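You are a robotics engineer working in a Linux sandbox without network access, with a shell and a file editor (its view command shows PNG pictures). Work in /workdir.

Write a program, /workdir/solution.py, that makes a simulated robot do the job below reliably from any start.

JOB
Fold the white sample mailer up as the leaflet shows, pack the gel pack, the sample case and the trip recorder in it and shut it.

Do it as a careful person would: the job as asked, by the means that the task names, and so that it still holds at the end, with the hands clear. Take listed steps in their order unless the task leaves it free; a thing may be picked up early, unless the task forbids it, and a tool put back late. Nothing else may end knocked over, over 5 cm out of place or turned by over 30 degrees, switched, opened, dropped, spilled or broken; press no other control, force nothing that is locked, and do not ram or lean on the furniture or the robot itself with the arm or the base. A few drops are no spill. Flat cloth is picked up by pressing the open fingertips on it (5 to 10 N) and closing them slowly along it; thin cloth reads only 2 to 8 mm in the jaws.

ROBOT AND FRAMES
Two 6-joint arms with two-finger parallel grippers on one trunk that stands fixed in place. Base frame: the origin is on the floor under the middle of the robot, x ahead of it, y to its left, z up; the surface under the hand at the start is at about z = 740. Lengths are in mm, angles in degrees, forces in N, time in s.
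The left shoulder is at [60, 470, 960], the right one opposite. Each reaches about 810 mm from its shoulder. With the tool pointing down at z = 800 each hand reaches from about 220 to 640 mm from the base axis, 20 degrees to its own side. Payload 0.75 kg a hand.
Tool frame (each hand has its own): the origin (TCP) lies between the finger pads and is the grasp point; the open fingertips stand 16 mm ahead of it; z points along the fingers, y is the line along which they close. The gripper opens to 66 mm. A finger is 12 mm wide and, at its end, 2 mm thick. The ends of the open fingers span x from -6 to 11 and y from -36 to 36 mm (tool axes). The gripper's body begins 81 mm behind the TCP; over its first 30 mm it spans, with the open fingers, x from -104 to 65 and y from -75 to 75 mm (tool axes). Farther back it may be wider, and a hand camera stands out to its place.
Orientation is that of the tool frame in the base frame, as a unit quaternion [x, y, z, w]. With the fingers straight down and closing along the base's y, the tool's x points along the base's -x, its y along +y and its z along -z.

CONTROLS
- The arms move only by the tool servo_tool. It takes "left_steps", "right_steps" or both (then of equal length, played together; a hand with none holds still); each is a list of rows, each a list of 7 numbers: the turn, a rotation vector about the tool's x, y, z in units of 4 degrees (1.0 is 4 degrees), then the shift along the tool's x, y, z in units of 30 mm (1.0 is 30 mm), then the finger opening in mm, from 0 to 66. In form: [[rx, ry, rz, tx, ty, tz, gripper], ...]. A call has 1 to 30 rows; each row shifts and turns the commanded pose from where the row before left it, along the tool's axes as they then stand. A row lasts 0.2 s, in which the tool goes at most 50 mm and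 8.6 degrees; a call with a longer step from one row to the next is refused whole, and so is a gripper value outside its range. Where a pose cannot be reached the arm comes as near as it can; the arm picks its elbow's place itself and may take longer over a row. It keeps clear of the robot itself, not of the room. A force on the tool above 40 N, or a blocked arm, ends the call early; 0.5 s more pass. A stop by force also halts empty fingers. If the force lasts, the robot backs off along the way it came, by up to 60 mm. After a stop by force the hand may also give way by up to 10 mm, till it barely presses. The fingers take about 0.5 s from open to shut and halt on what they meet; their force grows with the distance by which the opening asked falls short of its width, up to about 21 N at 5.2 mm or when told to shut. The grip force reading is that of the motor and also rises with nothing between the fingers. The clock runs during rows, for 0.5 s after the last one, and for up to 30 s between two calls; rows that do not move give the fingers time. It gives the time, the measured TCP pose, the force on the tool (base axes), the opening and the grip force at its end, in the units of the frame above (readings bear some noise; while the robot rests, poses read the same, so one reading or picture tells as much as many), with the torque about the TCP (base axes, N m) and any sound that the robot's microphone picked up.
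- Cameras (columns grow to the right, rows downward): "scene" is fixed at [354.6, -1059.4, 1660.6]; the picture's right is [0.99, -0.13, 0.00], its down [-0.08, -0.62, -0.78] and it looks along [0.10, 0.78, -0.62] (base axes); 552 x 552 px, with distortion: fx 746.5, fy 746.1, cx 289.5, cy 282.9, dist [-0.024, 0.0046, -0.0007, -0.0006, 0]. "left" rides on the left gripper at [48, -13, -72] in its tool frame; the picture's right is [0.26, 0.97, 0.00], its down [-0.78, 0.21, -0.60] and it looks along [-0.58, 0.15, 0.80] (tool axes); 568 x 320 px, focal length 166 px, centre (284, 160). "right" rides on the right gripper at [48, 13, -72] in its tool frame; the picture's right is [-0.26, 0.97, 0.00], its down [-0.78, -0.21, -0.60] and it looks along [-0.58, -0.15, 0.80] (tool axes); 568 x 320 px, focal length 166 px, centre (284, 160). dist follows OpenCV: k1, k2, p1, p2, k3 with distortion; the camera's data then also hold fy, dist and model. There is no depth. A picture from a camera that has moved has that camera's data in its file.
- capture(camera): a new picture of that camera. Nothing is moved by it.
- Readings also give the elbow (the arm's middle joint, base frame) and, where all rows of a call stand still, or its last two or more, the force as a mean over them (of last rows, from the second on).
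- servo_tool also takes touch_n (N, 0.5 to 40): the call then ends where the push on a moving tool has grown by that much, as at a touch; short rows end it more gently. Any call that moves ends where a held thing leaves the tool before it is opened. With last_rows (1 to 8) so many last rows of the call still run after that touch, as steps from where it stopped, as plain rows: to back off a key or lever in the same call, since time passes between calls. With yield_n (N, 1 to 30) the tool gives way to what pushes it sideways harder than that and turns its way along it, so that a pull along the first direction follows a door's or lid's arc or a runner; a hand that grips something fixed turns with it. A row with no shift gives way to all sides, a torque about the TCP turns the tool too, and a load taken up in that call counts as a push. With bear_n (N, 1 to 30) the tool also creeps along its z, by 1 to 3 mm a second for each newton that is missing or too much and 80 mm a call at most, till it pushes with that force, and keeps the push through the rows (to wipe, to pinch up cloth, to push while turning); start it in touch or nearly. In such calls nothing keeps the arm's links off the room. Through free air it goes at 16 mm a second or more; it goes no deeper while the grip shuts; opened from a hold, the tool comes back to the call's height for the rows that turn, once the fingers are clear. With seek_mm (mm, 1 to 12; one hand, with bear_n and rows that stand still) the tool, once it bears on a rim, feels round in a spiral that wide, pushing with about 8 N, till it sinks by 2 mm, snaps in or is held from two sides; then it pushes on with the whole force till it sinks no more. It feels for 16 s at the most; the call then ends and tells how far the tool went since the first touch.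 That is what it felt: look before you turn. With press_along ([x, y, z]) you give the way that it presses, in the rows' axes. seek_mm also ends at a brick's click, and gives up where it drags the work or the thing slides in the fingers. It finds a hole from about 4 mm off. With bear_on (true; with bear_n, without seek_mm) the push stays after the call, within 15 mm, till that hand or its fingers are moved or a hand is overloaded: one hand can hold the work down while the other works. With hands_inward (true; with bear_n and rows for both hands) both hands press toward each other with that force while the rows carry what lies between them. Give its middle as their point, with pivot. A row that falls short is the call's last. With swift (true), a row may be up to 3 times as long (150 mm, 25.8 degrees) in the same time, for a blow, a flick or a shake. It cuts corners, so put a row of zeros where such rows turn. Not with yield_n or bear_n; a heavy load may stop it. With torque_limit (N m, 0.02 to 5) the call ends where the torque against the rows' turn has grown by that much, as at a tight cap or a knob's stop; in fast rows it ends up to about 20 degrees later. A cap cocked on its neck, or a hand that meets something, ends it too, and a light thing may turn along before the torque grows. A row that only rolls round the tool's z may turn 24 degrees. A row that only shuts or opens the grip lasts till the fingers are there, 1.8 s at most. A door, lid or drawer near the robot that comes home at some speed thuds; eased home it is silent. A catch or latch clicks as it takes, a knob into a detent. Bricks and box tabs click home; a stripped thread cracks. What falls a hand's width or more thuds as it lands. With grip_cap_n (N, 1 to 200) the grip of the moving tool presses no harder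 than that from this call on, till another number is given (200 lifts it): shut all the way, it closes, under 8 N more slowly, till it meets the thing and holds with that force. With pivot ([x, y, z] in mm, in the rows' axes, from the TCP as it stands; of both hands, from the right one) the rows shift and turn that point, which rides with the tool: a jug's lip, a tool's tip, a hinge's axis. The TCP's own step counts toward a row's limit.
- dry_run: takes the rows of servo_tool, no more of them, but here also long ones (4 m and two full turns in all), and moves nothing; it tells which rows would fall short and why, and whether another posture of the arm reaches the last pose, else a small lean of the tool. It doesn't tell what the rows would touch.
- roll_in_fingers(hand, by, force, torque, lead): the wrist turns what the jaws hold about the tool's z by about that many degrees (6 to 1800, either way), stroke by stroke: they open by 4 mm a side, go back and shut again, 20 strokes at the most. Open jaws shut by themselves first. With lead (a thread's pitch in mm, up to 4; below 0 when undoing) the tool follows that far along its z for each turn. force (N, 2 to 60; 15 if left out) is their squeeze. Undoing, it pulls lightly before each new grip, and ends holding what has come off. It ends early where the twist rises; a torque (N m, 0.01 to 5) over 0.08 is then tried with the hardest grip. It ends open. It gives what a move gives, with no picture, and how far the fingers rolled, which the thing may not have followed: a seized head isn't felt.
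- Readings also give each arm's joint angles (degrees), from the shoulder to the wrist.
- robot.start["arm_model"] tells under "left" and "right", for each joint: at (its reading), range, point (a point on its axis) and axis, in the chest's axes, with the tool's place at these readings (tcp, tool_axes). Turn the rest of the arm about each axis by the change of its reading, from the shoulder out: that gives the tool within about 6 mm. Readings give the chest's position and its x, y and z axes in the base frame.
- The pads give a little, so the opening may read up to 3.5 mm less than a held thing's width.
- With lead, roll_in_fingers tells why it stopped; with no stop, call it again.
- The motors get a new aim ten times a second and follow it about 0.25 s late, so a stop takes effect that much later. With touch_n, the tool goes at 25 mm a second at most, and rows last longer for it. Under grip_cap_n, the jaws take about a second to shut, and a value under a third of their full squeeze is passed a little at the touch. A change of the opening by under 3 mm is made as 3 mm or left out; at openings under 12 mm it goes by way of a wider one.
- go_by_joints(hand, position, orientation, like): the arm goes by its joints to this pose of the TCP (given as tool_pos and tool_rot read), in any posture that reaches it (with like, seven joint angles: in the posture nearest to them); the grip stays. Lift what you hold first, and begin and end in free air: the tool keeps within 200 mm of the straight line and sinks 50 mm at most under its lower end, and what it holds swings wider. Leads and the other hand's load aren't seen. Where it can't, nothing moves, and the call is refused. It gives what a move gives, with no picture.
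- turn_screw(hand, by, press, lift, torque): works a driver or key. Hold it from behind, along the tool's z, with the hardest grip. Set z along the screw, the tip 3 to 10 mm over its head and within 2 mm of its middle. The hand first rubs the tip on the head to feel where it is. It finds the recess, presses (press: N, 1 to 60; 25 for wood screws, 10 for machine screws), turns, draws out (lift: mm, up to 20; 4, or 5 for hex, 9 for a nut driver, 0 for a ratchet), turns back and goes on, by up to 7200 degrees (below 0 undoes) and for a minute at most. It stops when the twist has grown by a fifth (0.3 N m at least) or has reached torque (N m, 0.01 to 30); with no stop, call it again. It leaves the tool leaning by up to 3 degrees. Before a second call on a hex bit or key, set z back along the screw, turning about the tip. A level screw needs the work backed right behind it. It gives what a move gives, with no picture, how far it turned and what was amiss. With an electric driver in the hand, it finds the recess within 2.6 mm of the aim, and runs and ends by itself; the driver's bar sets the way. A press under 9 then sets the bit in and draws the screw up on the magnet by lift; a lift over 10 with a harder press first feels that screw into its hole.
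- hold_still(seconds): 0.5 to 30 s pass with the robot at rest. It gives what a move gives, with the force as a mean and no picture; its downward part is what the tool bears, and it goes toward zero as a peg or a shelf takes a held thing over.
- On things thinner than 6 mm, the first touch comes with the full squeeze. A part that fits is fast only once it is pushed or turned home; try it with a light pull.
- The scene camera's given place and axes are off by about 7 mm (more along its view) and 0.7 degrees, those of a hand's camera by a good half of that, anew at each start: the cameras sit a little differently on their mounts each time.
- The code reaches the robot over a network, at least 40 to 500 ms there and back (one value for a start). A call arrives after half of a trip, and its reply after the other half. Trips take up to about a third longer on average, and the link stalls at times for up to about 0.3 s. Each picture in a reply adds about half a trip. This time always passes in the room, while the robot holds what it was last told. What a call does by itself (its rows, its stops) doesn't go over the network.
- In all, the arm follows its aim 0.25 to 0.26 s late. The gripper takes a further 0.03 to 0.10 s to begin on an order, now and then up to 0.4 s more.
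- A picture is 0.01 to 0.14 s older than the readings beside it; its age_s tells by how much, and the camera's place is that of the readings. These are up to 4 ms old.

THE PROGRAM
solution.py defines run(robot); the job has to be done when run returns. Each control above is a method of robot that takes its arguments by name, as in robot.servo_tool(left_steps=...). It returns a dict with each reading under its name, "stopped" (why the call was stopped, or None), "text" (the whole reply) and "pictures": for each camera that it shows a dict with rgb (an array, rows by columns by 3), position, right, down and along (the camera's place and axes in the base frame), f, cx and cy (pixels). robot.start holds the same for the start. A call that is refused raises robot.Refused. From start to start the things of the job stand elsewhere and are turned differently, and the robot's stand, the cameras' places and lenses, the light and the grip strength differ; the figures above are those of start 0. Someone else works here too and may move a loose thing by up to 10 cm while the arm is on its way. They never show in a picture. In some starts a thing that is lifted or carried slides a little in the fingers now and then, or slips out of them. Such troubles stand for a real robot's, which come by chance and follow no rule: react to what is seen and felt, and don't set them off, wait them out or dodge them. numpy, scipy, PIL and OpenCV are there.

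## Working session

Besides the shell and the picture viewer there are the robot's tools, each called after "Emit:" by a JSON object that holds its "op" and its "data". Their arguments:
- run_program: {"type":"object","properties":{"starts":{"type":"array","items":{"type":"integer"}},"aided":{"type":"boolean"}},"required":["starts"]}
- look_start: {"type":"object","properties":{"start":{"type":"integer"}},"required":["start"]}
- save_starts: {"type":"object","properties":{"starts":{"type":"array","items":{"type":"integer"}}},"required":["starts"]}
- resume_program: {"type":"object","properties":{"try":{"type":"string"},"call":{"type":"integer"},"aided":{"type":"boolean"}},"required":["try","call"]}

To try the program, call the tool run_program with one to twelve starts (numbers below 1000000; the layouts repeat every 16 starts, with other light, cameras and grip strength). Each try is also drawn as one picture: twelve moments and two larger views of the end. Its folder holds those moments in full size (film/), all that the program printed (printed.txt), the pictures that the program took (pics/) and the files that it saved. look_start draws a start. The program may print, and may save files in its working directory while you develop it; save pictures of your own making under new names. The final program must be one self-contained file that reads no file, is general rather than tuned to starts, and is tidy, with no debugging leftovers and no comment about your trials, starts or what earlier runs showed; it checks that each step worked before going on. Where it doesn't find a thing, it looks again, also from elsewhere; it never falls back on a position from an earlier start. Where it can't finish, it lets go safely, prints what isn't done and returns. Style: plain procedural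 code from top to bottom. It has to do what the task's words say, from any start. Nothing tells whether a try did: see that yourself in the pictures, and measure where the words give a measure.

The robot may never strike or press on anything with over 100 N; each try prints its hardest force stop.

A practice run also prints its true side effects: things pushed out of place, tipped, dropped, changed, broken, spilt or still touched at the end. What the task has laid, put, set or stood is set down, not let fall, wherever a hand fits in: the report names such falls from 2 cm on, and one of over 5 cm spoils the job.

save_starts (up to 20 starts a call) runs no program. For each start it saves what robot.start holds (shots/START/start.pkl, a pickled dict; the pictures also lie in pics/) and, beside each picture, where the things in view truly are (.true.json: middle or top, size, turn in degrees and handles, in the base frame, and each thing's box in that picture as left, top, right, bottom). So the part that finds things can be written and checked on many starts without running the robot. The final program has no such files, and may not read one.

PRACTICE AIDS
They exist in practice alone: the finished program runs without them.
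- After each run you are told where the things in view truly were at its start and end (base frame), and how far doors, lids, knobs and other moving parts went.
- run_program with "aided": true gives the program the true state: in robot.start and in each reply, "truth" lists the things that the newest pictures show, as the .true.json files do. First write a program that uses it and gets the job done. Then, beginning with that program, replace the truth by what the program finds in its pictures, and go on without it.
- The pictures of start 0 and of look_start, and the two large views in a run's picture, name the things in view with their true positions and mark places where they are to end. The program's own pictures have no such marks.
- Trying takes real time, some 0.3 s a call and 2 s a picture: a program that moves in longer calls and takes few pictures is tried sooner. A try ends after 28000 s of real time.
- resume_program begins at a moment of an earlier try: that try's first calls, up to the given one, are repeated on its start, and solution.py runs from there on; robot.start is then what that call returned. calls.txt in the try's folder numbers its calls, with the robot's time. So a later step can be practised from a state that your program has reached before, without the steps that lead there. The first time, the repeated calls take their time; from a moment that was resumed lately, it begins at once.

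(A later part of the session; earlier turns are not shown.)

```bash
cd /workdir; ls; wc -l src/*.py; cat mk.sh
```

```text
dev
mk.sh
pics
runs
shots
solution.py
src
start0
v
  409 src/a_core.py
  297 src/b_vision.py
  517 src/c_steps.py
   30 src/e.py
   65 src/z_dev.py
 1318 total
#!/bin/bash
cd /workdir; cat src/a_core.py src/b_vision.py src/c_steps.py src/z_dev.py src/e.py > solution.py; python3 -c "compile(open('solution.py').read(),'s','exec')"
```

```bash
cd /workdir; cat src/a_core.py
```

```text
"""Folds the sample mailer, packs it and shuts it.

Lengths are in mm, angles in degrees, forces in N. Poses are 4 x 4 matrices.
The mailer's frame has its origin under the middle of the floor, X along the
front wall and Y toward the lid.
"""
import re

import cv2
import numpy as np
from scipy.spatial.transform import Rotation

HANDS = ('left', 'right')
SIDE = {'left': 1, 'right': -1}
OTHER = {'left': 'right', 'right': 'left'}
TABLE = 740.0
EX, EY, EZ = np.eye(3)

S = {}  # what the program knows: the robot, its last reply, the arms, the mailer


class Trouble(Exception):
    """A step can't be finished."""


# ---------------------------------------------------------------- geometry

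def sin(deg):
    return np.sin(np.radians(deg))


def cos(deg):
    return np.cos(np.radians(deg))


def wrap(deg, period=360):
    return (deg + period / 2) % period - period / 2


def unit(v):
    return np.array(v, float) / np.linalg.norm(v)


def heading(v):
    return np.degrees(np.arctan2(v[1], v[0]))


def level(deg):
    return np.array([cos(deg), sin(deg), 0.0])


def turn(axis, deg):
    x, y, z = axis
    k = np.array([[0, -z, y], [z, 0, -x], [-y, x, 0]]) / np.linalg.norm(axis)
    return np.eye(3) + sin(deg) * k + (1 - cos(deg)) * k @ k


def turn_vector(R):
    return np.degrees(Rotation.from_matrix(R).as_rotvec())


def pose(R, p):
    T = np.eye(4)
    T[:3, :3], T[:3, 3] = R, p
    return T


def inverse(T):
    return pose(T[:3, :3].T, -T[:3, :3].T @ T[:3, 3])


def apply(T, points):
    return np.asarray(points, float) @ T[:3, :3].T + T[:3, 3]


def shifted(T, by):
    return pose(T[:3, :3], T[:3, 3] + by)


def twist(x, centre=(0, 0, 0)):
    """A shift x[:3] and a turn x[3:] about centre."""
    R = Rotation.from_rotvec(np.radians(x[3:6])).as_matrix()
    return pose(R, x[:3] + centre - R @ centre)


def difference(A, B):
    """The twist that leads from A to B, in A's axes."""
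    D = inverse(A) @ B
    return np.r_[D[:3, 3], turn_vector(D[:3, :3])]


def axes(along, closing):
    """Tool axes with the fingers along one direction, closing along another."""
    z = unit(along)
    y = unit(closing - z * (z @ closing))
    return np.column_stack([np.cross(y, z), y, z])


def placed(R, point, on_tool):
    """The tool pose that puts the tool's point on_tool at point."""
    return pose(R, np.asarray(point, float) - R @ np.asarray(on_tool, float))


def line(A, B, step=20, angle=5):
    """Poses from A (left out) to B."""
    d = difference(A, B)
    n = int(np.ceil(max(np.linalg.norm(d[:3]) / step, np.linalg.norm(d[3:]) / angle, 1)))
    return [A @ twist(d * (i + 1) / n) for i in range(n)]


# ---------------------------------------------------------------- the mailer's blank

def mirrored(points):
    return [(-x, y) for x, y in reversed(points)]


def both_halves(points):
    return points + mirrored(points)


def blank():
    """For each panel: its parent, a point and the axis of its crease, and its outline."""
    panels = {
        'floor': (None, (0, 0), (1, 0), both_halves([(91.5, -56.6), (91.5, 56.6)])),
        'front wall': ('floor', (0, -56.6), (-1, 0), both_halves([(92, -99.6), (92, -56.6)])),
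        'wall top': ('front wall', (0, -99.6), (-1, 0), both_halves([(88.4, -106.6), (88.4, -99.6)])),
        'inner wall': ('wall top', (0, -106.6), (-1, 0), both_halves(
            [(32.5, -146), (35, -149), (66, -149), (68.5, -146), (86, -146), (88.4, -106.6)])),
        'back wall': ('floor', (0, 56.6), (1, 0), both_halves([(92, 56.6), (92, 99.7)])),
        'lid': ('back wall', (0, 99.7), (1, 0), both_halves([(87, 99.7), (87, 202.7)])),
        'flap': ('lid', (0, 202.7), (1, 0), both_halves([(81.8, 202.7), (71.3, 236.6)]))}
    for s, name, flip in ((1, 'right ', list), (-1, 'left ', mirrored)):
        panels[name + 'side'] = ('floor', (91.5 * s, 0), (0, -s), flip(
            [(91.5, -53.3), (134.6, -53.3), (134.6, 53.3), (91.5, 53.3)]))
        panels[name + 'front ear'] = (name + 'side', (0, -53.3), (-1, 0), flip(
            [(94.5, -53.3), (94.5, -108.4), (123, -108.4), (132.3, -89), (132.5, -53.3)]))
        panels[name + 'back ear'] = (name + 'side', (0, 53.3), (1, 0), flip(
            [(94.5, 53.3), (132.5, 53.3), (132.4, 83), (122.5, 102.5), (94.5, 102.5)]))
        panels[name + 'wing'] = ('lid', (87 * s, 0), (0, -s), flip(
            [(87, 105.3), (95, 107), (101, 111.3), (112.5, 125), (122.2, 143), (122.2, 181), (87, 195.2)]))
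    return panels


PANELS = blank()
CREASES = list(PANELS)[1:]
SLOT = [(31.8, -52), (31.8, -47.5), (68.7, -47.5), (68.7, -52)]
CARD = 3.0

# in the order of packing: length, width and height, and the place across the mailer's floor
THINGS = {'gel pack': {'size': (83, 44, 22), 'place': -48},
          'sample case': {'size': (78, 44, 24), 'place': 48},
          'trip recorder': {'size': (68, 32, 18), 'place': 0}}


# ---------------------------------------------------------------- what has to be estimated

def unknowns():
    """Where each unknown lies in the estimate, and how far off it may be at first."""
    parts = {'mailer': [300, 300, 180], 'scene': [6, 6, 14, 0.6, 0.6, 0.6]}
    for hand in HANDS:
        parts[hand, 'joints'] = [1.2, 0.8, 0.8, 2.5, 2.5, 2.5]
        parts[hand, 'stand'] = [6, 4, 3, 0.4, 0.4, 0.1]
        parts[hand, 'camera'] = [4, 4, 8, 0.3, 0.3, 0.3]
        parts[hand, 'rest'] = [0.7, 0.7, 0.7, 0.15, 0.15, 0.15]
    parts.update({name: [0.1] for name in CREASES})
    ends = np.cumsum([len(v) for v in parts.values()])
    at = {key: np.arange(end - len(v), end) for (key, v), end in zip(parts.items(), ends)}
    return at, np.concatenate(list(parts.values()))


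AT, SPREAD = unknowns()


def believe(key, value, spread):
    """Drops what was known of an unknown and takes a new guess for it."""
    at = AT[key]
    S['x'][at] = value
    S['P'][at, :] = S['P'][:, at] = 0
    S['P'][at, at] = np.square(spread)


def mailer(x=None):
    px, py, yaw = (S['x'] if x is None else x)[AT['mailer']]
    return pose(turn(EZ, yaw), [px, py, TABLE])


def angle_of(panel):
    return S['x'][AT[panel][0]]


def panel_poses(x):
    """What carries each panel from the flat blank to where it stands, in the mailer's frame."""
    poses = {'floor': np.eye(4)}
    for name in CREASES:
        parent, point, axis, _ = PANELS[name]
        R, p = turn([*axis, 0], x[AT[name][0]]), np.array([*point, CARD / 2])
        poses[name] = poses[parent] @ pose(R, p - R @ p)
    return poses


def given_pose(picture):
    R = np.column_stack([picture['right'], picture['down'], picture['along']])
    return pose(Rotation.from_matrix(R).as_matrix(), picture['position'])


# ---------------------------------------------------------------- arms

JOINTS = [0, 1, 3, 4, 5, 6]
LOWEST = np.array([-170, -100, 8, -165, 10, -170])
HIGHEST = np.array([170, 68, 170, 165, 122, 170])
FRICTION = np.array([0.14, 0.68, 0.43, 0.2, 0.22, 0.1])     # degrees of lag
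STIFFNESS = np.array([1350, 4600, 6000, 700, 1850, 400])    # N mm per degree
DROOP = np.array([0, -0.15, 0, 0, 0, 0])
CHEST = np.array([0, 0, 960.0])


def forward(hand, q):
    """The tool's pose by the arm's model, and its change per degree of each joint."""
    model = S[hand]['model']
    R, t, columns = np.eye(3), CHEST, []
    for angle, k in zip(q, JOINTS):
        axis, point = unit(model['axis'][k]), np.array(model['point'][k])
        columns.append((R @ axis, R @ point + t))
        Q = turn(axis, angle - model['at'][k])
        t, R = t + R @ (point - Q @ point), R @ Q
    T = pose(R @ S[hand]['tool axes'], R @ model['tcp'] + t)
    a, p = np.array(columns).transpose(1, 0, 2)
    return T, np.vstack([np.radians(np.cross(a, T[:3, 3] - p).T), a.T])


def shoulder(hand):
    return CHEST + S[hand]['model']['point'][1]


def backward(hand, T, q):
    """Joint angles near q for a pose by the model, and how far they miss it."""
    q, weight = np.array(q, float), np.array([1, 1, 1, 3.5, 3.5, 3.5])
    for _ in range(30):
        C, J = forward(hand, q)
        miss = weight * np.r_[T[:3, 3] - C[:3, 3], turn_vector(T[:3, :3] @ C[:3, :3].T)]
        if np.linalg.norm(miss) < 0.02:
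            break
        J = J * weight[:, None]
        step = np.linalg.solve(J.T @ J + 1e-3 * np.eye(6), J.T @ miss)
        q += step * min(1, 25 / np.abs(step).max())
    return q, np.linalg.norm(miss)


def true_pose(hand, q, x=None):
    """Where the tool truly is at these joint readings, by the estimate x."""
    x = S['x'] if x is None else x
    return (twist(x[AT[hand, 'stand']], shoulder(hand)) @ forward(hand, q + x[AT[hand, 'joints']])[0]
            @ twist(x[AT[hand, 'rest']]))


def joints_for(hand, T, near):
    """The joint readings at which the tool truly is at T, or None."""
    stand, offsets, rest = (S['x'][AT[hand, part]] for part in ('stand', 'joints', 'rest'))
    q, miss = backward(hand, inverse(twist(stand, shoulder(hand))) @ T @ inverse(twist(rest)), near + offsets)
    q = q - offsets
    return q if miss < 0.5 and np.all(q > LOWEST) and np.all(q < HIGHEST) else None


def posture_for(hand, T):
    """Joint readings for T with the elbow up and the wrist bent down, or None."""
    wrist = T[:3, 3] - 200 * T[:3, 2] - shoulder(hand)
    if np.linalg.norm(wrist) > 604:
        return None
    for roll in (0, 120, -120):
        seed = np.array([-SIDE[hand] * heading(wrist), 20, 80, 0, 70, roll])
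        q = joints_for(hand, T, seed)
        if q is not None:
            return q
    return None


def read_pose(hand):
    reply = S['reply']
    return pose(Rotation.from_quat(reply[hand + '_tool_rot']).as_matrix(), reply[hand + '_tool_pos'])


def read_joints(hand):
    return backward(hand, read_pose(hand), np.array(S['reply'][hand + '_joint angles'])[JOINTS])[0]


def where(hand, on_tool=None):
    """The tool's pose as it stands, or the place of a point of it."""
    T = true_pose(hand, read_joints(hand))
    return T if on_tool is None else apply(T, on_tool)


def aim(hand):
    """The pose that the hand was last sent to."""
    return true_pose(hand, S[hand]['q'])


def begin(robot):
    S.update(robot=robot, reply=robot.start, x=np.zeros(len(SPREAD)), P=np.diag(SPREAD ** 2))
    for hand in HANDS:
        model = robot.start['arm_model'][hand]
        S[hand] = {'model': model, 'gap': 66.0, 'force': np.zeros(3), 'trips': 0,
                   'tool axes': Rotation.from_matrix(np.array(model['tool_axes']).T).as_matrix()}
        S[hand].update(command=read_pose(hand), q=read_joints(hand),
                       mount=inverse(read_pose(hand)) @ given_pose(robot.start['pictures'][hand]))


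def give(hand, q, force):
    """How far the joints give when the fingertips press with that force."""
    return np.degrees(forward(hand, q)[1][:3].T @ force) / STIFFNESS


def drive(plans, rest=2, lead=1):
    """Plays, for each hand, a list of (joint readings, force to press with, finger gap).

    The joints are soft, so each command leads by what friction and that force
    take. Returns False if the robot stopped the move.
    """
    commands = {}
    count = max(len(plan) for plan in plans.values()) + rest
    for hand, plan in plans.items():
        arm, sense, commands[hand] = S[hand], np.zeros(6), []
        for i in range(count):
            q, force, gap = plan[min(i, len(plan) - 1)]
            push, before = give(hand, q, force), give(hand, arm['q'], arm['force'])
            sense = np.clip(sense + (q + push - arm['q'] - before) / 0.08, -1, 1) * (i < count - 1 or rest == 0)
            commands[hand].append((forward(hand, q + lead * FRICTION * sense + DROOP + push)[0], gap))
            arm.update(q=q, force=force, gap=gap)
    return play(commands)


def play(commands):
    """Sends the hands through their lists of (commanded pose, finger gap)."""
    rows, source = {hand: [] for hand in commands}, []
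    for i, aims in enumerate(zip(*commands.values())):
        parts = max(len(line(S[hand]['command'], T, 48, 8.4)) for hand, (T, _) in zip(commands, aims))
        source += [i] * parts
        for hand, (T, gap) in zip(commands, aims):
            for left in range(parts, 0, -1):
                d = difference(S[hand]['command'], T) / left
                rows[hand].append([*map(float, np.r_[d[3:] / 4, d[:3] / 30]), float(gap)])
                S[hand]['command'] = S[hand]['command'] @ twist(d)
    for i in range(0, len(source), 30):
        S['reply'] = S['robot'].servo_tool(**{hand + '_steps': r[i:i + 30] for hand, r in rows.items()})
        if S['reply']['stopped']:
            for hand in HANDS:
                S[hand].update(command=read_pose(hand), trips=0)
            slip = re.search(r'row (\d+).*left the tool', S['reply']['stopped'])
            if slip:
                done = source[min(i + int(slip[1]), len(source)) - 1]
                return play({hand: aims[done + 1:] or aims[-1:] for hand, aims in commands.items()})
            for hand in HANDS:
                S[hand].update(q=read_joints(hand), force=np.zeros(3))
            return False
    return True


def take_bearings(hand):
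    """At rest in free air, corrects the tally of the commands by where the arm has got to."""
    arm = S[hand]
    arm['trips'] = arm.get('trips', 0) + 1
    miss = difference(forward(hand, arm['q'])[0], read_pose(hand))
    if np.linalg.norm(miss[:3]) > 4: print('   miss', hand, miss)
    arm['command'] = arm['command'] @ twist(miss * max(1 / arm['trips'], 0.4))


def plan_for(hand, poses, force=(0, 0, 0), gap=None):
    """A plan through the poses; force and gap are one value or one for each pose."""
    forces = np.broadcast_to(np.array(force, float), (len(poses), 3))
    gaps = np.broadcast_to(S[hand]['gap'] if gap is None else gap, len(poses))
    q, plan = S[hand]['q'], []
    for T, f, g in zip(poses, forces, gaps):
        q = joints_for(hand, T, q)
        if q is None:
            raise Trouble(f'the {hand} hand does not reach {T[:3, 3].round()}')
        plan.append((q, f, g))
    return plan


def follow(hand, poses, force=(0, 0, 0), gap=None, rest=2):
    return drive({hand: plan_for(hand, poses, force, gap)}, rest)


def move(hand, T, force=(0, 0, 0), gap=None, step=20, rest=2):
    return follow(hand, line(aim(hand), T, step), force, gap, rest)


def travel(goals, gaps=None):
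    """Swings one hand or both through free air, joint by joint, to their goal poses."""
    plans = {}
    for hand, T in goals.items():
        q0, q1 = S[hand]['q'], posture_for(hand, T)
        if q1 is None:
            raise Trouble(f'the {hand} hand does not reach {T[:3, 3].round()}')
        gap = (gaps or {}).get(hand, S[hand]['gap'])
        marks = [true_pose(hand, q) for q in np.linspace(q0, q1, 6)]
        size = np.sum([np.abs(np.linalg.norm(difference(A, B).reshape(2, 3), axis=1))
                       for A, B in zip(marks, marks[1:])], axis=0)
        n = int(max(size[0] / 30, size[1] / 5.5)) + 2
        plans[hand] = []
        for share in (1 - cos(np.linspace(0, 180, n + 1)[1:])) / 2:
            q = q0 + (q1 - q0) * share
            C = true_pose(hand, q)
            sag = marks[0][2, 3] + (T[2, 3] - marks[0][2, 3]) * share - C[2, 3]
            raised = joints_for(hand, shifted(C, sag * EZ), q) if sag > 1 else None
            plans[hand].append((q if raised is None else raised, np.zeros(3), gap))
    if not drive(plans):
        raise Trouble('an arm met something on its way')
    for hand in goals:
        take_bearings(hand)
```

```bash
cd /workdir; cat src/c_steps.py
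```

```text
# ---------------------------------------------------------------- looking

TIP = np.array([4, 0, 16.0])    # between the fingertips, in the tool's frame


def pointing(hand, target, distance, tilt, swing=0, roll=0):
    """A pose that points at target, leaning away from the hand's own shoulder."""
    way = heading(target - shoulder(hand)) + SIDE[hand] * swing
    along = level(way) * sin(tilt) - EZ * cos(tilt)
    return pose(axes(along, level(way + 90)) @ turn(EZ, SIDE[hand] * roll), target - along * distance)


def parked(hand):
    return pointing(hand, np.array([400, SIDE[hand] * 250, TABLE]), 200, 25, -10, -90)


def park(*hands):
    travel({hand: parked(hand) for hand in hands}, {hand: 66 for hand in hands})


def calibrate():
    """Finds the blank, and learns from pictures of it where the hands truly are."""
    believe('mailer', [400, 0, 0], SPREAD[AT['mailer']])
    if not locate(view_of('scene', S['robot'].start['pictures']['scene']), 210, 180):
        raise Trouble('the mailer is not to be seen')
    for hand in HANDS:
        find_fingers(view_of(hand, S['robot'].start['pictures'][hand]))
    park(*HANDS)
    for hand in HANDS:
        far = 45
        for nearer, *stance in ((0, 220, 25, 0, 0), (60, 130, 10, 0, -70), (50, 120, 45, -40, -90), (60, 120, 20, 20, 60)):
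            middle = apply(mailer(), [0, 44, 0])
            T = pointing(hand, middle + nearer * level(heading(shoulder(hand) - middle)), *stance)
            if posture_for(hand, T) is not None:
                travel({hand: T})
                if locate(take(hand), far, 9):
                    far = 0
        park(hand)


def look(hand, far=0, swing=0):
    return locate(take(hand), far, swing)


def unsettle(mm, degrees):
    """Allows for the mailer having shifted by so much."""
    at = AT['mailer']
    S['P'][at, at] += np.square([mm, mm, degrees])


# ---------------------------------------------------------------- holding and sliding the mailer

MIDDLE = np.array([0, 44, 0.0])     # of the flat blank


def pressing(hand, point):
    """The pose in which the shut fingertips touch point, leaning toward their own shoulder."""
    tilt = np.interp(np.linalg.norm((point - shoulder(hand))[:2]), [520, 600, 670], [25, 30, 34])
    R = pointing(hand, point, 0, tilt, -10, -90)[:3, :3]
    return placed(R, point, TIP + 2 * np.sign(-R[2, 1]) * EY)


def press_down(goals, newtons):
    """Brings the shut fingertips over their goals, sets them down and presses."""
    travel({hand: shifted(T, 70 * EZ) for hand, T in goals.items()}, {hand: 0 for hand in goals})
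    heights, forces = [52, 34, 18, 8, 4, 1, 0, 0, 0], newtons * np.array([0, 0, 0, 0, 0, 0.1, 0.4, 0.7, 1])
    drive({hand: plan_for(hand, [shifted(T, z * EZ) for z in heights], np.outer(-forces, EZ))
           for hand, T in goals.items()})


def let_up(*hands, by=80):
    """Eases off what the hands press with and lifts them straight up."""
    heights = np.r_[0, 0, 3, np.arange(10, by, 20), by]
    drive({hand: plan_for(hand, [shifted(where(hand), z * EZ) for z in heights],
                          np.outer(np.arange(len(heights)) == 0, S[hand]['force'] / 2)) for hand in hands})


def slide_stroke(shift, swing):
    """With a fingertip of each hand on the flat blank, shifts its middle and turns it about that."""
    B = mailer()
    middle = apply(B, MIDDLE) + CARD * EZ
    shares = np.linspace(0, 1, int(max(np.linalg.norm(shift) / 10, abs(swing) / 5, 3)) + 1)
    tracks = {hand: np.array([middle + shift * s + 88 * level(90 * SIDE[hand] + swing * (s - 0.5)) for s in shares])
              for hand in HANDS}
    press_down({hand: pressing(hand, track[0]) for hand, track in tracks.items()}, 6)
    before = [where(hand, TIP) for hand in HANDS]
    plans = {}
    for hand, track in tracks.items():
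        drag = [3 * unit(b - a) for a, b in zip(track, track[1:])] + [np.zeros(3)]
        plans[hand] = plan_for(hand, [pressing(hand, p) for p in [*track[1:], track[-1]]], np.array(drag) - 6 * EZ)
    drive(plans)
    after = [where(hand, TIP) for hand in HANDS]
    for h in HANDS: sh(h, TIP, 'slid')
    let_up(*HANDS, by=120)
    R = turn(EZ, heading(after[0] - after[1]) - heading(before[0] - before[1]))
    moved = placed(R, np.mean(after, 0), np.mean(before, 0)) @ B
    believe('mailer', [*moved[:2, 3], heading(moved[:3, 0])], [30, 30, 15])


def lay_blank(goal):
    """Slides and turns the flat blank until it lies at goal."""
    for _ in range(7):
        shift = apply(goal, MIDDLE) - apply(mailer(), MIDDLE)
        swing = wrap(heading(goal[:3, 0]) - heading(mailer()[:3, 0]))
        if np.linalg.norm(shift) < 12 and abs(swing) < 6:
            return
        slide_stroke(shift, 0 if np.linalg.norm(shift) > 70 else swing / np.ceil(abs(swing) / 70))
        print('exp', S['x'][AT['mailer']])
        if not (look('left', 60, 24) or look('right', 60, 24)):
            raise Trouble('the mailer is not to be seen')
        print('seen', S['x'][AT['mailer']], tbox())
    raise Trouble('the blank does not slide to where it can be folded')


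# ---------------------------------------------------------------- one hand holds, the other works

HOLD = 20


def hold(hand, x, y):
    """Presses the mailer to the table at this place of it."""
    S['hold'] = HOLD
    press_down({hand: pressing(hand, apply(mailer(), [x, y, CARD]))}, HOLD)
    sh(hand, TIP, 'hold')


def wait(seconds):
    S['reply'] = S['robot'].hold_still(seconds=seconds)


def braced(hand, plan, rest=2, lead=1):
    """Plays one hand's plan while the other one bears against it."""
    other = OTHER[hand]
    forces = [-0.8 * force * [1, 1, 0] - S['hold'] * EZ for _, force, _ in plan]
    return drive({hand: plan, other: [(S[other]['q'], force, S[other]['gap']) for force in forces]}, rest, lead)


def work(hand, poses, forces=(0, 0, 0), gap=None, rest=2):
    return braced(hand, plan_for(hand, poses, forces, gap), rest)


# ---------------------------------------------------------------- folding a lying panel

SPREAD_GAP = 28
CREASE_TORQUE = 260     # N mm


def crease_frame(panel, along):
    """A frame on the panel's crease, so far along it: x points out over the flat panel, z up."""
    _, point, axis, outline = PANELS[panel]
    out = np.array([-axis[1], axis[0], 0.0])
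    origin = np.array([*point, CARD / 2]) + along * np.abs([*axis, 0])
    width = max((np.array([*p, 0]) - origin) @ out for p in outline)
    return mailer() @ pose(np.column_stack([out, np.cross(EZ, out), EZ]), origin), width


def folding(hand, C, u, z, lean, gap=SPREAD_GAP):
    """The pose in which the lower fingertip's inner edge lies u out from the crease and z over it."""
    R = C[:3, :3] @ axes([-cos(lean), 0, -sin(lean)], SIDE[hand] * np.array([sin(lean), 0, -cos(lean)]))
    return placed(R, apply(C, [u, 0, z]), lower_tip(R, gap))


def lower_tip(R, gap=SPREAD_GAP):
    return TIP - np.sign(R[2, 1]) * gap / 2 * EY


def touch_edge(hand, C, width, under, push, lean):
    """Sets the fingertip on the table and swings it, by the waist alone, against the panel's edge."""
    out, T = C[:3, 0], folding(hand, C, width - under, -1.5, lean)
    q = plan_for(hand, line(aim(hand), T))[-1][0]
    sweep = forward(hand, q)[1][:3, 0]
    sweep, waist = sweep / (sweep @ -out), np.eye(6)[0] / (sweep @ -out)
    landing = true_pose(hand, q - waist * (under + 3.5))
    way = line(aim(hand), shifted(landing, 16 * EZ)) + [shifted(landing, z * EZ) for z in (9, 4, 1, 0, 0, 0)]
    work(hand, way, np.outer([0] * (len(way) - 1) + [-2], EZ), SPREAD_GAP)
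    u, _, z = apply(inverse(C), where(hand, lower_tip(T)))
    q, short = joints_for(hand, shifted(landing, max(z + 1.5, 0) * EZ), S[hand]['q']), u - width + under
    plan = [(q + waist * short * a, 6 * b * unit(sweep) - EZ, SPREAD_GAP) for a, b in ((0.5, 0), (1, 0.3), (1, 1))]
    plan += [(q + waist * short, -out * push * b - 0.3 * push * EZ, SPREAD_GAP) for b in (0.6, 0.8, 1)]
    braced(hand, plan, rest=0, lead=0); sh(hand, lower_tip(T), 'push', C)


def break_crease(hand, C, width, angle=25):
    """Swings the panel's edge up by friction, far enough for a finger to fit under it afterward."""
    out, lift = C[:3, 0], CREASE_TORQUE / width
    push = max(1.5 * lift + 1, 7)
    touch_edge(hand, C, width, 1, push, 74)
    up, on = EZ * cos(angle / 2) - out * sin(angle / 2), lower_tip(aim(hand))
    start, force = where(hand, on), lift * up - push * (out * cos(angle / 2) + EZ * sin(angle / 2))
    rise = short = width * sin(angle)
    for _ in range(4):
        shares = np.linspace(0, 1, int(short / width * 15) + 2)
        work(hand, [shifted(aim(hand), short * k * up) for k in shares],
             [S[hand]['force'] + min(2 * k, 1) * (force - S[hand]['force']) for k in shares], rest=0)
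        sh(hand, on, 'lift', C)
        short = rise - (where(hand, on) - start) @ up
        if short < 0.08 * width or S['reply'][hand + '_grip_force'] < 1.5:
            break
    T = where(hand)
    work(hand, [shifted(T, d * out - z * up) for d, z in ((0, 0), (0, 4), (5, 4), (10, 4), (16, 4))],
         np.outer([0.6, 0.2, 0, 0, 0], force))


def fold_over(hand, C, width, start, end, stiff=0, dwell=0):
    """Gets the fingertip under the panel's edge and carries the panel over its crease."""
    out = C[:3, 0]
    angles = np.r_[2, 6, np.linspace(11, end, int(end / 7.5))]
    radii = width - np.interp(angles + start, [0, 40], [4, 9])
    torques = 0.75 * CREASE_TORQUE * np.clip((angles + 20 - start) / 32, 0, 1) + np.interp(angles, [125, 150], [0, stiff])
    poses = [folding(hand, C, r * cos(a) + 1.5 * sin(a), r * sin(a) - 1.5 * cos(a), 50) for a, r in zip(angles, radii)]
    forces = np.array([torque / r * (EZ * cos(a) - out * sin(a))
                       - np.interp(a + 3 * start, [10, 50], [160 / width, 0]) * (out * cos(a) + EZ * sin(a))
                       for a, r, torque in zip(angles, radii, torques)])
    if start < 15:
        touch_edge(hand, C, width, 4, 7, 50)
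    else:
        work(hand, line(aim(hand), folding(hand, C, width + 8, 4, 50), 12))
    for part in (slice(0, 7), slice(7, None)):
        work(hand, poses[part], forces[part], rest=0); sh(hand, lower_tip(poses[0]), 'arc%d' % angles[part][-1], C)
    force = forces[-1]
    for _ in range(5):
        u, _, z = apply(inverse(C), where(hand, lower_tip(poses[0])))
        short = np.radians(wrap(end - heading([u, z]))) * radii[-1] - 2.8
        if short < 0.7 or np.linalg.norm(force) > 24:
            break
        force = force + min(1.5 * short, 5) * unit(force)
        work(hand, poses[-1:], force, rest=0); sh(hand, lower_tip(poses[0]), 'more%.1f' % short, C)
    if dwell:
        wait(dwell); sh(hand, lower_tip(poses[0]), 'held', C)
    low = level(end / 2 - 8)[:2]
    back = [T for T, a in zip(poses, angles) if a > end / 2 - 8][::-2]
    back += [folding(hand, C, *spot, 50) for spot in (low * (width - 9), low * (width + 2), low * (width + 15), low * (width + 15) + 20)]
    work(hand, poses[-1:] + back, np.outer(np.arange(len(back) + 1) == 0, force / 2)); sh(hand, tag='off')


def fold_panel(hand, panel, along, end, stiff=0):
    C, width = crease_frame(panel, along)
    travel({hand: folding(hand, C, width + 10, 70, 74)}, {hand: SPREAD_GAP})
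    if angle_of(panel) < 15:
        break_crease(hand, C, width)
    fold_over(hand, C, width, angle_of(panel), end, stiff, 6)


# ---------------------------------------------------------------- folding an ear

def fold_ear(hand, ear, end=154):
    """Takes the ear of a standing side from above and turns it round to the inside."""
    side, (_, y), _, outline = PANELS[ear]
    T = mailer() @ panel_poses(S['x'])[side]
    s, e = np.sign(PANELS[side][1][0]), np.sign(y)
    hinge, ahead, inward, up = apply(T, [s * (91.5 + 23), y, CARD / 2]), e * T[:3, 1], T[:3, 2], s * T[:3, 0]
    radius = max(abs(p[1] - y) for p in outline) - 11

    def either(a, sign):
        along = ahead * cos(a) + inward * sin(a)
        return placed(axes(-up, sign * np.cross(up, along)), hinge + radius * along, TIP)

    def grip(a):
        return either(a, way)

    start = angle_of(ear)
    way = min((1, -1), key=lambda sign: strain(hand, [either(a, sign) for a in np.linspace(start, end, 12)]))
    travel({hand: shifted(grip(start), 50 * up)}, {hand: 28})
    work(hand, line(aim(hand), grip(start), 12))
    work(hand, [grip(start)], gap=0)
    work(hand, [grip(a) for a in np.linspace(start, end, int((end - start) / 7.5) + 1)[1:]]); sh(hand, TIP, 'ear')
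    work(hand, [grip(a) for a in np.linspace(end, 80, 10)])
    work(hand, [shifted(grip(80), z * up) for z in (0, 0, 0, 10, 30, 50)], gap=20); sh(hand, TIP, 'off')


# ---------------------------------------------------------------- turning the half-folded mailer

def carry_by_side(hand, side, goal):
    """Takes a standing side from above, and sets the mailer down at goal."""
    s, T = np.sign(PANELS[side][1][0]), panel_poses(S['x'])[side]
    up, B = s * T[:3, 0], mailer()
    swing = wrap(heading(goal[:3, 0]) - heading(B[:3, 0]))
    shares = np.linspace(0, 1, int(max(abs(swing) / 5, np.linalg.norm(goal[:3, 3] - B[:3, 3]) / 12, 2)) + 1)
    middles = apply(B, MIDDLE), apply(goal, MIDDLE)
    places = [placed(turn(EZ, swing * k) @ B[:3, :3], middles[0] * (1 - k) + middles[1] * k, MIDDLE) for k in shares]
    grips = [placed(axes(-up, sign * T[:3, 2]), apply(T, [s * (91.5 + 15), 10, CARD / 2]), TIP) for sign in (1, -1)]
    grip = min(grips, key=lambda G: strain(hand, [P @ G for P in places]))
    travel({hand: shifted(B @ grip, 55 * B[:3, :3] @ up)}, {hand: 28})
    move(hand, B @ grip, step=12)
    follow(hand, [B @ grip], gap=0); sh(hand, TIP, 'grip')
    follow(hand, [shifted(P @ grip, 2 * EZ) for P in places] + [goal @ grip]); sh(hand, TIP, 'carried')
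    moved = where(hand) @ inverse(grip)
    follow(hand, [shifted(goal @ grip, z * goal[:3, :3] @ up) for z in (0, 0, 0, 10, 30, 55)], gap=24)
    believe('mailer', [*moved[:2, 3], heading(moved[:3, 0])], [6, 6, 4])


def strain(hand, poses):
    """How far the wrist rolls from its middle on the way through the poses."""
    q, worst = posture_for(hand, poses[0]), 0
    for T in poses:
        q = None if q is None else joints_for(hand, T, q)
        worst = max(worst, 999 if q is None else abs(q[5]))
    return worst


# ---------------------------------------------------------------- rolling the front wall

def between(keys, step):
    """Rows that lead through the keys in even steps."""
    keys = np.array(keys, float)
    marks = np.r_[0, np.cumsum(np.maximum(np.abs(np.diff(keys, axis=0)).sum(1) / step, 1))]
    return np.array([np.interp(np.linspace(0, marks[-1], int(marks[-1]) + 1), marks, column) for column in keys.T]).T


def rolled(front, top, inner):
    """The wall top's crease and the inner wall's edge: so far out from the front wall's crease and so far over it."""
    ways = [level(a)[:2] for a in np.cumsum([front, top, inner])]
    return 43 * ways[0], 43 * ways[0] + 7 * ways[1] + 39.4 * ways[2]


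def rolling(hand, C, spot, lean, gap):
    """The pose in which the far finger's tip is at spot, out from the front wall's crease and over it."""
    R = folding(hand, C, 0, 0, lean)[:3, :3]
    return placed(R, apply(C, [spot[0], 0, spot[1]]), TIP - np.sign(R[:, 1] @ C[:3, 0]) * (gap / 2 + 1) * EY)


def curl_front(hand, C):
    """Raises the front wall against the sides and lays the inner wall over the ears."""
    poses, forces, gaps = [], [], []
    rows = between([[25, 1, 1], [88, 7, 3], [90, 14, 12], [90, 88, 10]], 7)
    for front, top, inner in rows:
        edge, angle = rolled(front, top, inner)[1], front + top + inner
        spot = edge - 12 * level(angle)[:2] + 2.5 * level(angle - 90)[:2]
        push = np.interp(front + top, [40, 95, 104], [0, 3.3, 8])
        gaps.append(np.interp(angle, [100, 150], [0, 44]))
        poses.append(rolling(hand, C, spot, 54, gaps[-1]))
        forces.append(push * (cos(angle) * EZ - sin(angle) * C[:3, 0]))
    work(hand, line(aim(hand), shifted(poses[0], 30 * C[:3, 0] + 10 * EZ)), gap=0)
    work(hand, line(aim(hand), poses[0], 8)); sh(hand, TIP, 'at')
    for i in range(0, len(poses), 4):
        work(hand, poses[i:i + 4], forces[i:i + 4], gaps[i:i + 4], rest=0); sh(hand, TIP, 'curl %d %d' % tuple(rows[i:i + 4][-1, :2]))


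def tuck_inner_wall(hand, C):
    """The far finger turns the inner wall down while the near one backs the front wall."""
    poses, forces, gaps = [], [], []
    rows = between([[90, 88, 10, 54], [90, 90, 10, 98], [90, 90, 52, 98]], 7)
    for front, top, inner, lean in rows:
        angle = front + top + inner
        spot = rolled(front, top, inner)[1] - 12 * level(angle)[:2] + 2.5 * level(angle - 90)[:2]
        gap = np.interp(lean, [60, 90], [44, 1 - spot[0]])
        poses.append(rolling(hand, C, spot, lean, gap))
        forces.append(3 * cos(angle) * EZ)
        gaps.append(gap)
    def say(t): sh(hand, TIP, t + ' %.1f' % S['reply'][hand + '_finger_gap'])
    for i in range(0, len(poses), 7):
        follow(hand, poses[i:i + 7], forces[i:i + 7], gaps[i:i + 7]); say('tuck')
    mark('down')
    z = spot[1]
    follow(hand, [rolling(hand, C, (1 - gap, z), 98, gap) for gap in (24, 20, 16, 12, 12)], gap=[22, 16, 8, 0, 0]); say('pinch')
    for _ in range(2):
        for lean in (94, 90, 98):
            follow(hand, line(aim(hand), rolling(hand, C, (-9, z), lean, 10), 5, 2)); say('rock%d' % lean)
    mark('pinched')
    follow(hand, [aim(hand)] * 3, gap=30); say('open')
    follow(hand, [shifted(aim(hand), z * EZ) for z in (10, 30, 50, 70)]); say('off')


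def roll_front(hand):
    C, other = crease_frame('front wall', 0)[0], OTHER[hand]
    hold(other, 0, 30)
    travel({hand: folding(hand, C, 100, 70, 74)}, {hand: SPREAD_GAP})
    break_crease(hand, C, 89.4, 38)
    fold_over(hand, C, 89.4, 0, 88); mark('front')
    curl_front(hand, C)
    follow(other, [shifted(where(other), z * EZ - d * C[:3, 0]) for z, d in ((0, 0), (0, 0), (5, 0), (20, 10), (40, 25), (60, 50), (70, 80))]); mark('curled')
    tuck_inner_wall(hand, C)


# ---------------------------------------------------------------- the lid

def poking(hand, C, spot, lean):
    """The pose in which the shut fingertips are at spot, out from a crease and over it."""
    return placed(folding(hand, C, 0, 0, lean)[:3, :3], apply(C, [spot[0], 0, spot[1]]), TIP)


def pinch_front_wall(hand):
    T = poking(hand, crease_frame('front wall', 0)[0], (-3.5, 24), 90)
    S['hold'] = 4
    travel({hand: shifted(T, 60 * EZ)}, {hand: 34})
    follow(hand, line(aim(hand), T, 15))
    follow(hand, [T] * 3, gap=0); sh(hand, TIP, 'pinch %.1f' % S['reply'][hand + '_finger_gap'])


def let_go(hand, gap=30):
    follow(hand, [where(hand)] * 4, gap=gap)
    follow(hand, [shifted(aim(hand), -d * aim(hand)[:3, 2]) for d in (10, 30, 50, 70)])


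def lift_lid(hand, end=50):
    """Takes the lid by its near wing and lifts it off the table."""
    T, C = mailer() @ panel_poses(S['x'])['left wing'], crease_frame('back wall', 0)[0]
    up, hinge = -T[:3, 0], C[:3, 3]
    grips = [placed(axes(-up * cos(35) - T[:3, 1] * sin(35), sign * T[:3, 2]), apply(T, [-87 - 16, 150, CARD / 2]), TIP)
             for sign in (1, -1)]

    def raised(grip, a):
        return twist(np.r_[0, 0, 0, -a * C[:3, 1]], hinge) @ grip

    grip = min(grips, key=lambda G: strain(hand, [raised(G, a) for a in range(0, end, 8)]))
    travel({hand: shifted(grip, -55 * grip[:3, 2])}, {hand: 26})
    move(hand, grip, step=12)
    follow(hand, [grip], gap=0); sh(hand, TIP, 'grip')
    angles = np.linspace(0, end, 10)
    work(hand, [raised(grip, a) for a in angles], [2.5 * (EZ * cos(a) - C[:3, 0] * sin(a)) for a in angles], rest=12); sh(hand, TIP, 'raised')
    work(hand, [raised(grip, a) for a in np.linspace(end, end / 2, 5)])
    T = aim(hand)
    follow(hand, [shifted(T, -d * T[:3, 2]) for d in (0, 0, 0, 10, 30, 55)], gap=24); sh(hand, TIP, 'off')


def on_lid(back, lid, along, off=2.5):
    """A spot on the outside of the lid: so far out from the back wall's crease and so far over it."""
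    return (43 * level(back) + along * level(back + lid) + off * level(back + lid - 90))[:2]


def on_flap(lid, flap, along):
    """A spot on the outside of the flap: so far out from the front wall's crease and so far over it."""
    u, z, _ = 43 * EY + 103 * level(90 + lid) + along * level(90 + lid + flap) + 1.5 * level(lid + flap)
    return -113.2 - u, z


def push_lid(hand, keys, newtons, rest=0):
    """Plans the far fingertip's way on the lid. Keys: back wall, lid, the spot's place, lean, gap."""
    C, rows = crease_frame('back wall', 0)[0], between(keys, 7)
    forces = [f * (cos(sum(row[:2])) * EZ - sin(sum(row[:2])) * C[:3, 0]) for row, f in zip(rows, np.linspace(*newtons, len(rows)))]
    return plan_for(hand, [rolling(hand, C, on_lid(*row[:3]), *row[3:]) for row in rows], forces, rows[:, 4])


def get_behind_lid(hand, back, lid, along, lean):
    C = crease_frame('back wall', 0)[0]
    T = rolling(hand, C, on_lid(back, lid, along), lean, 0)
    travel({hand: shifted(T, 55 * C[:3, 0] + 30 * EZ)}, {hand: 0})
    follow(hand, line(aim(hand), shifted(T, 55 * C[:3, 0])) + line(shifted(T, 55 * C[:3, 0]), T, 10)); sh(hand, TIP, 'behind')


def against(hand, plan, down=0, rest=0, extra=0):
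    """Plays one hand's plan while the other one pushes back."""
    other = OTHER[hand]
    return drive({hand: plan, other: [(S[other]['q'], -force * [1, 1, 0] - down * EZ + extra, S[other]['gap']) for _, force, _ in plan]}, rest)


def claw_front_wall(hand):
    """Presses on the wall top with one fingertip, with the other one in front of the wall."""
    C, gap = crease_frame('front wall', 0)[0], 14
    T = rolling(hand, C, (-5.5, 45.5), 38, gap)
    travel({hand: shifted(T, 50 * EZ + 20 * C[:3, 0])}, {hand: gap})
    S['hold'] = 20
    follow(hand, [shifted(T, z * EZ) for z in (35, 20, 10, 5, 2, 0, 0, 0)], np.outer([0, 0, 0, 0, 0.1, 0.4, 0.7, 1], -S['hold'] * EZ))
    sh(hand, TIP, 'claw')


# ---------------------------------------------------------------- moving the things

def grips_on(name):
    """Ways to take a thing across its width, in its own frame, the upright ones first."""
    height = THINGS[name]['size'][2]
    return [placed(turn(EZ, flip) @ turn(EY, tilt) @ axes(-EZ, EY), [0, 0, max(height - 13, 7)], TIP)
            for tilt in (0, 10, -10, 18, -18, 28, -28) for flip in (0, 180)]


def reaches(hand, T, margin=8):
    """Whether the hand comes to T and over it, with some room to spare."""
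    away = margin * level(heading(T[:3, 3] - shoulder(hand)))
    return strain(hand, [shifted(T, 60 * EZ + away), shifted(T, away)]) < 160


def pick(hand, name, grip):
    T, width = S['things'][name] @ grip, THINGS[name]['size'][1]
    travel({hand: shifted(T, 60 * EZ)}, {hand: 66})
    move(hand, T, step=14)
    follow(hand, [T] * 2, gap=0); sh(hand, TIP, 'picked %.1f' % S['reply'][hand + '_finger_gap'])
    follow(hand, [shifted(T, z * EZ) for z in (5, 15, 30)])
    return holds(hand, name)


def holds(hand, name):
    return abs(S['reply'][hand + '_finger_gap'] + 1.5 - THINGS[name]['size'][1]) < 5


def put(hand, name, T):
    follow(hand, line(aim(hand), shifted(T, 8 * EZ), 14) + [shifted(T, z * EZ) for z in (4, 1, 0)]); sh(hand, TIP, 'over')
    follow(hand, [T], -2 * EZ); sh(hand, TIP, 'put')
    follow(hand, [T] * 3, gap=THINGS[name]['size'][1] + 6)
    follow(hand, [shifted(T, -d * T[:3, 2]) for d in (5, 15, 30, 50, 70)])


def pack(hand, name):
    length = THINGS[name]['size'][0]
    goal = mailer() @ pose(turn(EZ, 90), [THINGS[name]['place'], 48 - length / 2, CARD])
    for grip in grips_on(name):
        for T in (goal @ grip, goal @ pose(turn(EZ, 180), 0) @ grip):
            camera_back, lean = T[:3, 0] @ mailer()[:3, 1] > 0, -T[:3, 2] @ mailer()[:3, 1]
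            if reaches(hand, T) and reaches(hand, S['things'][name] @ grip) and -0.35 < lean < (0.2 if camera_back else -0.1):
                break
        else:
            continue
        break
    else:
        raise Trouble('no grip')
    print('grip', grip[:3, 2], camera_back, lean)
    pick(hand, name, grip)
    over = shifted(T, 60 * EZ)
    if hand == 'left':
        way = level(heading(T[:3, 3] - shoulder(hand)))
        over = pose(turn(np.cross(way, EZ), 12) @ T[:3, :3], T[:3, 3] + 185 * EZ)
    move(hand, shifted(aim(hand), (over[2, 3] - aim(hand)[2, 3]) * EZ), step=30)
    travel({hand: over})
    move(hand, shifted(T, 55 * EZ), step=25)
    put(hand, name, T)
    move(hand, over, step=30)
```

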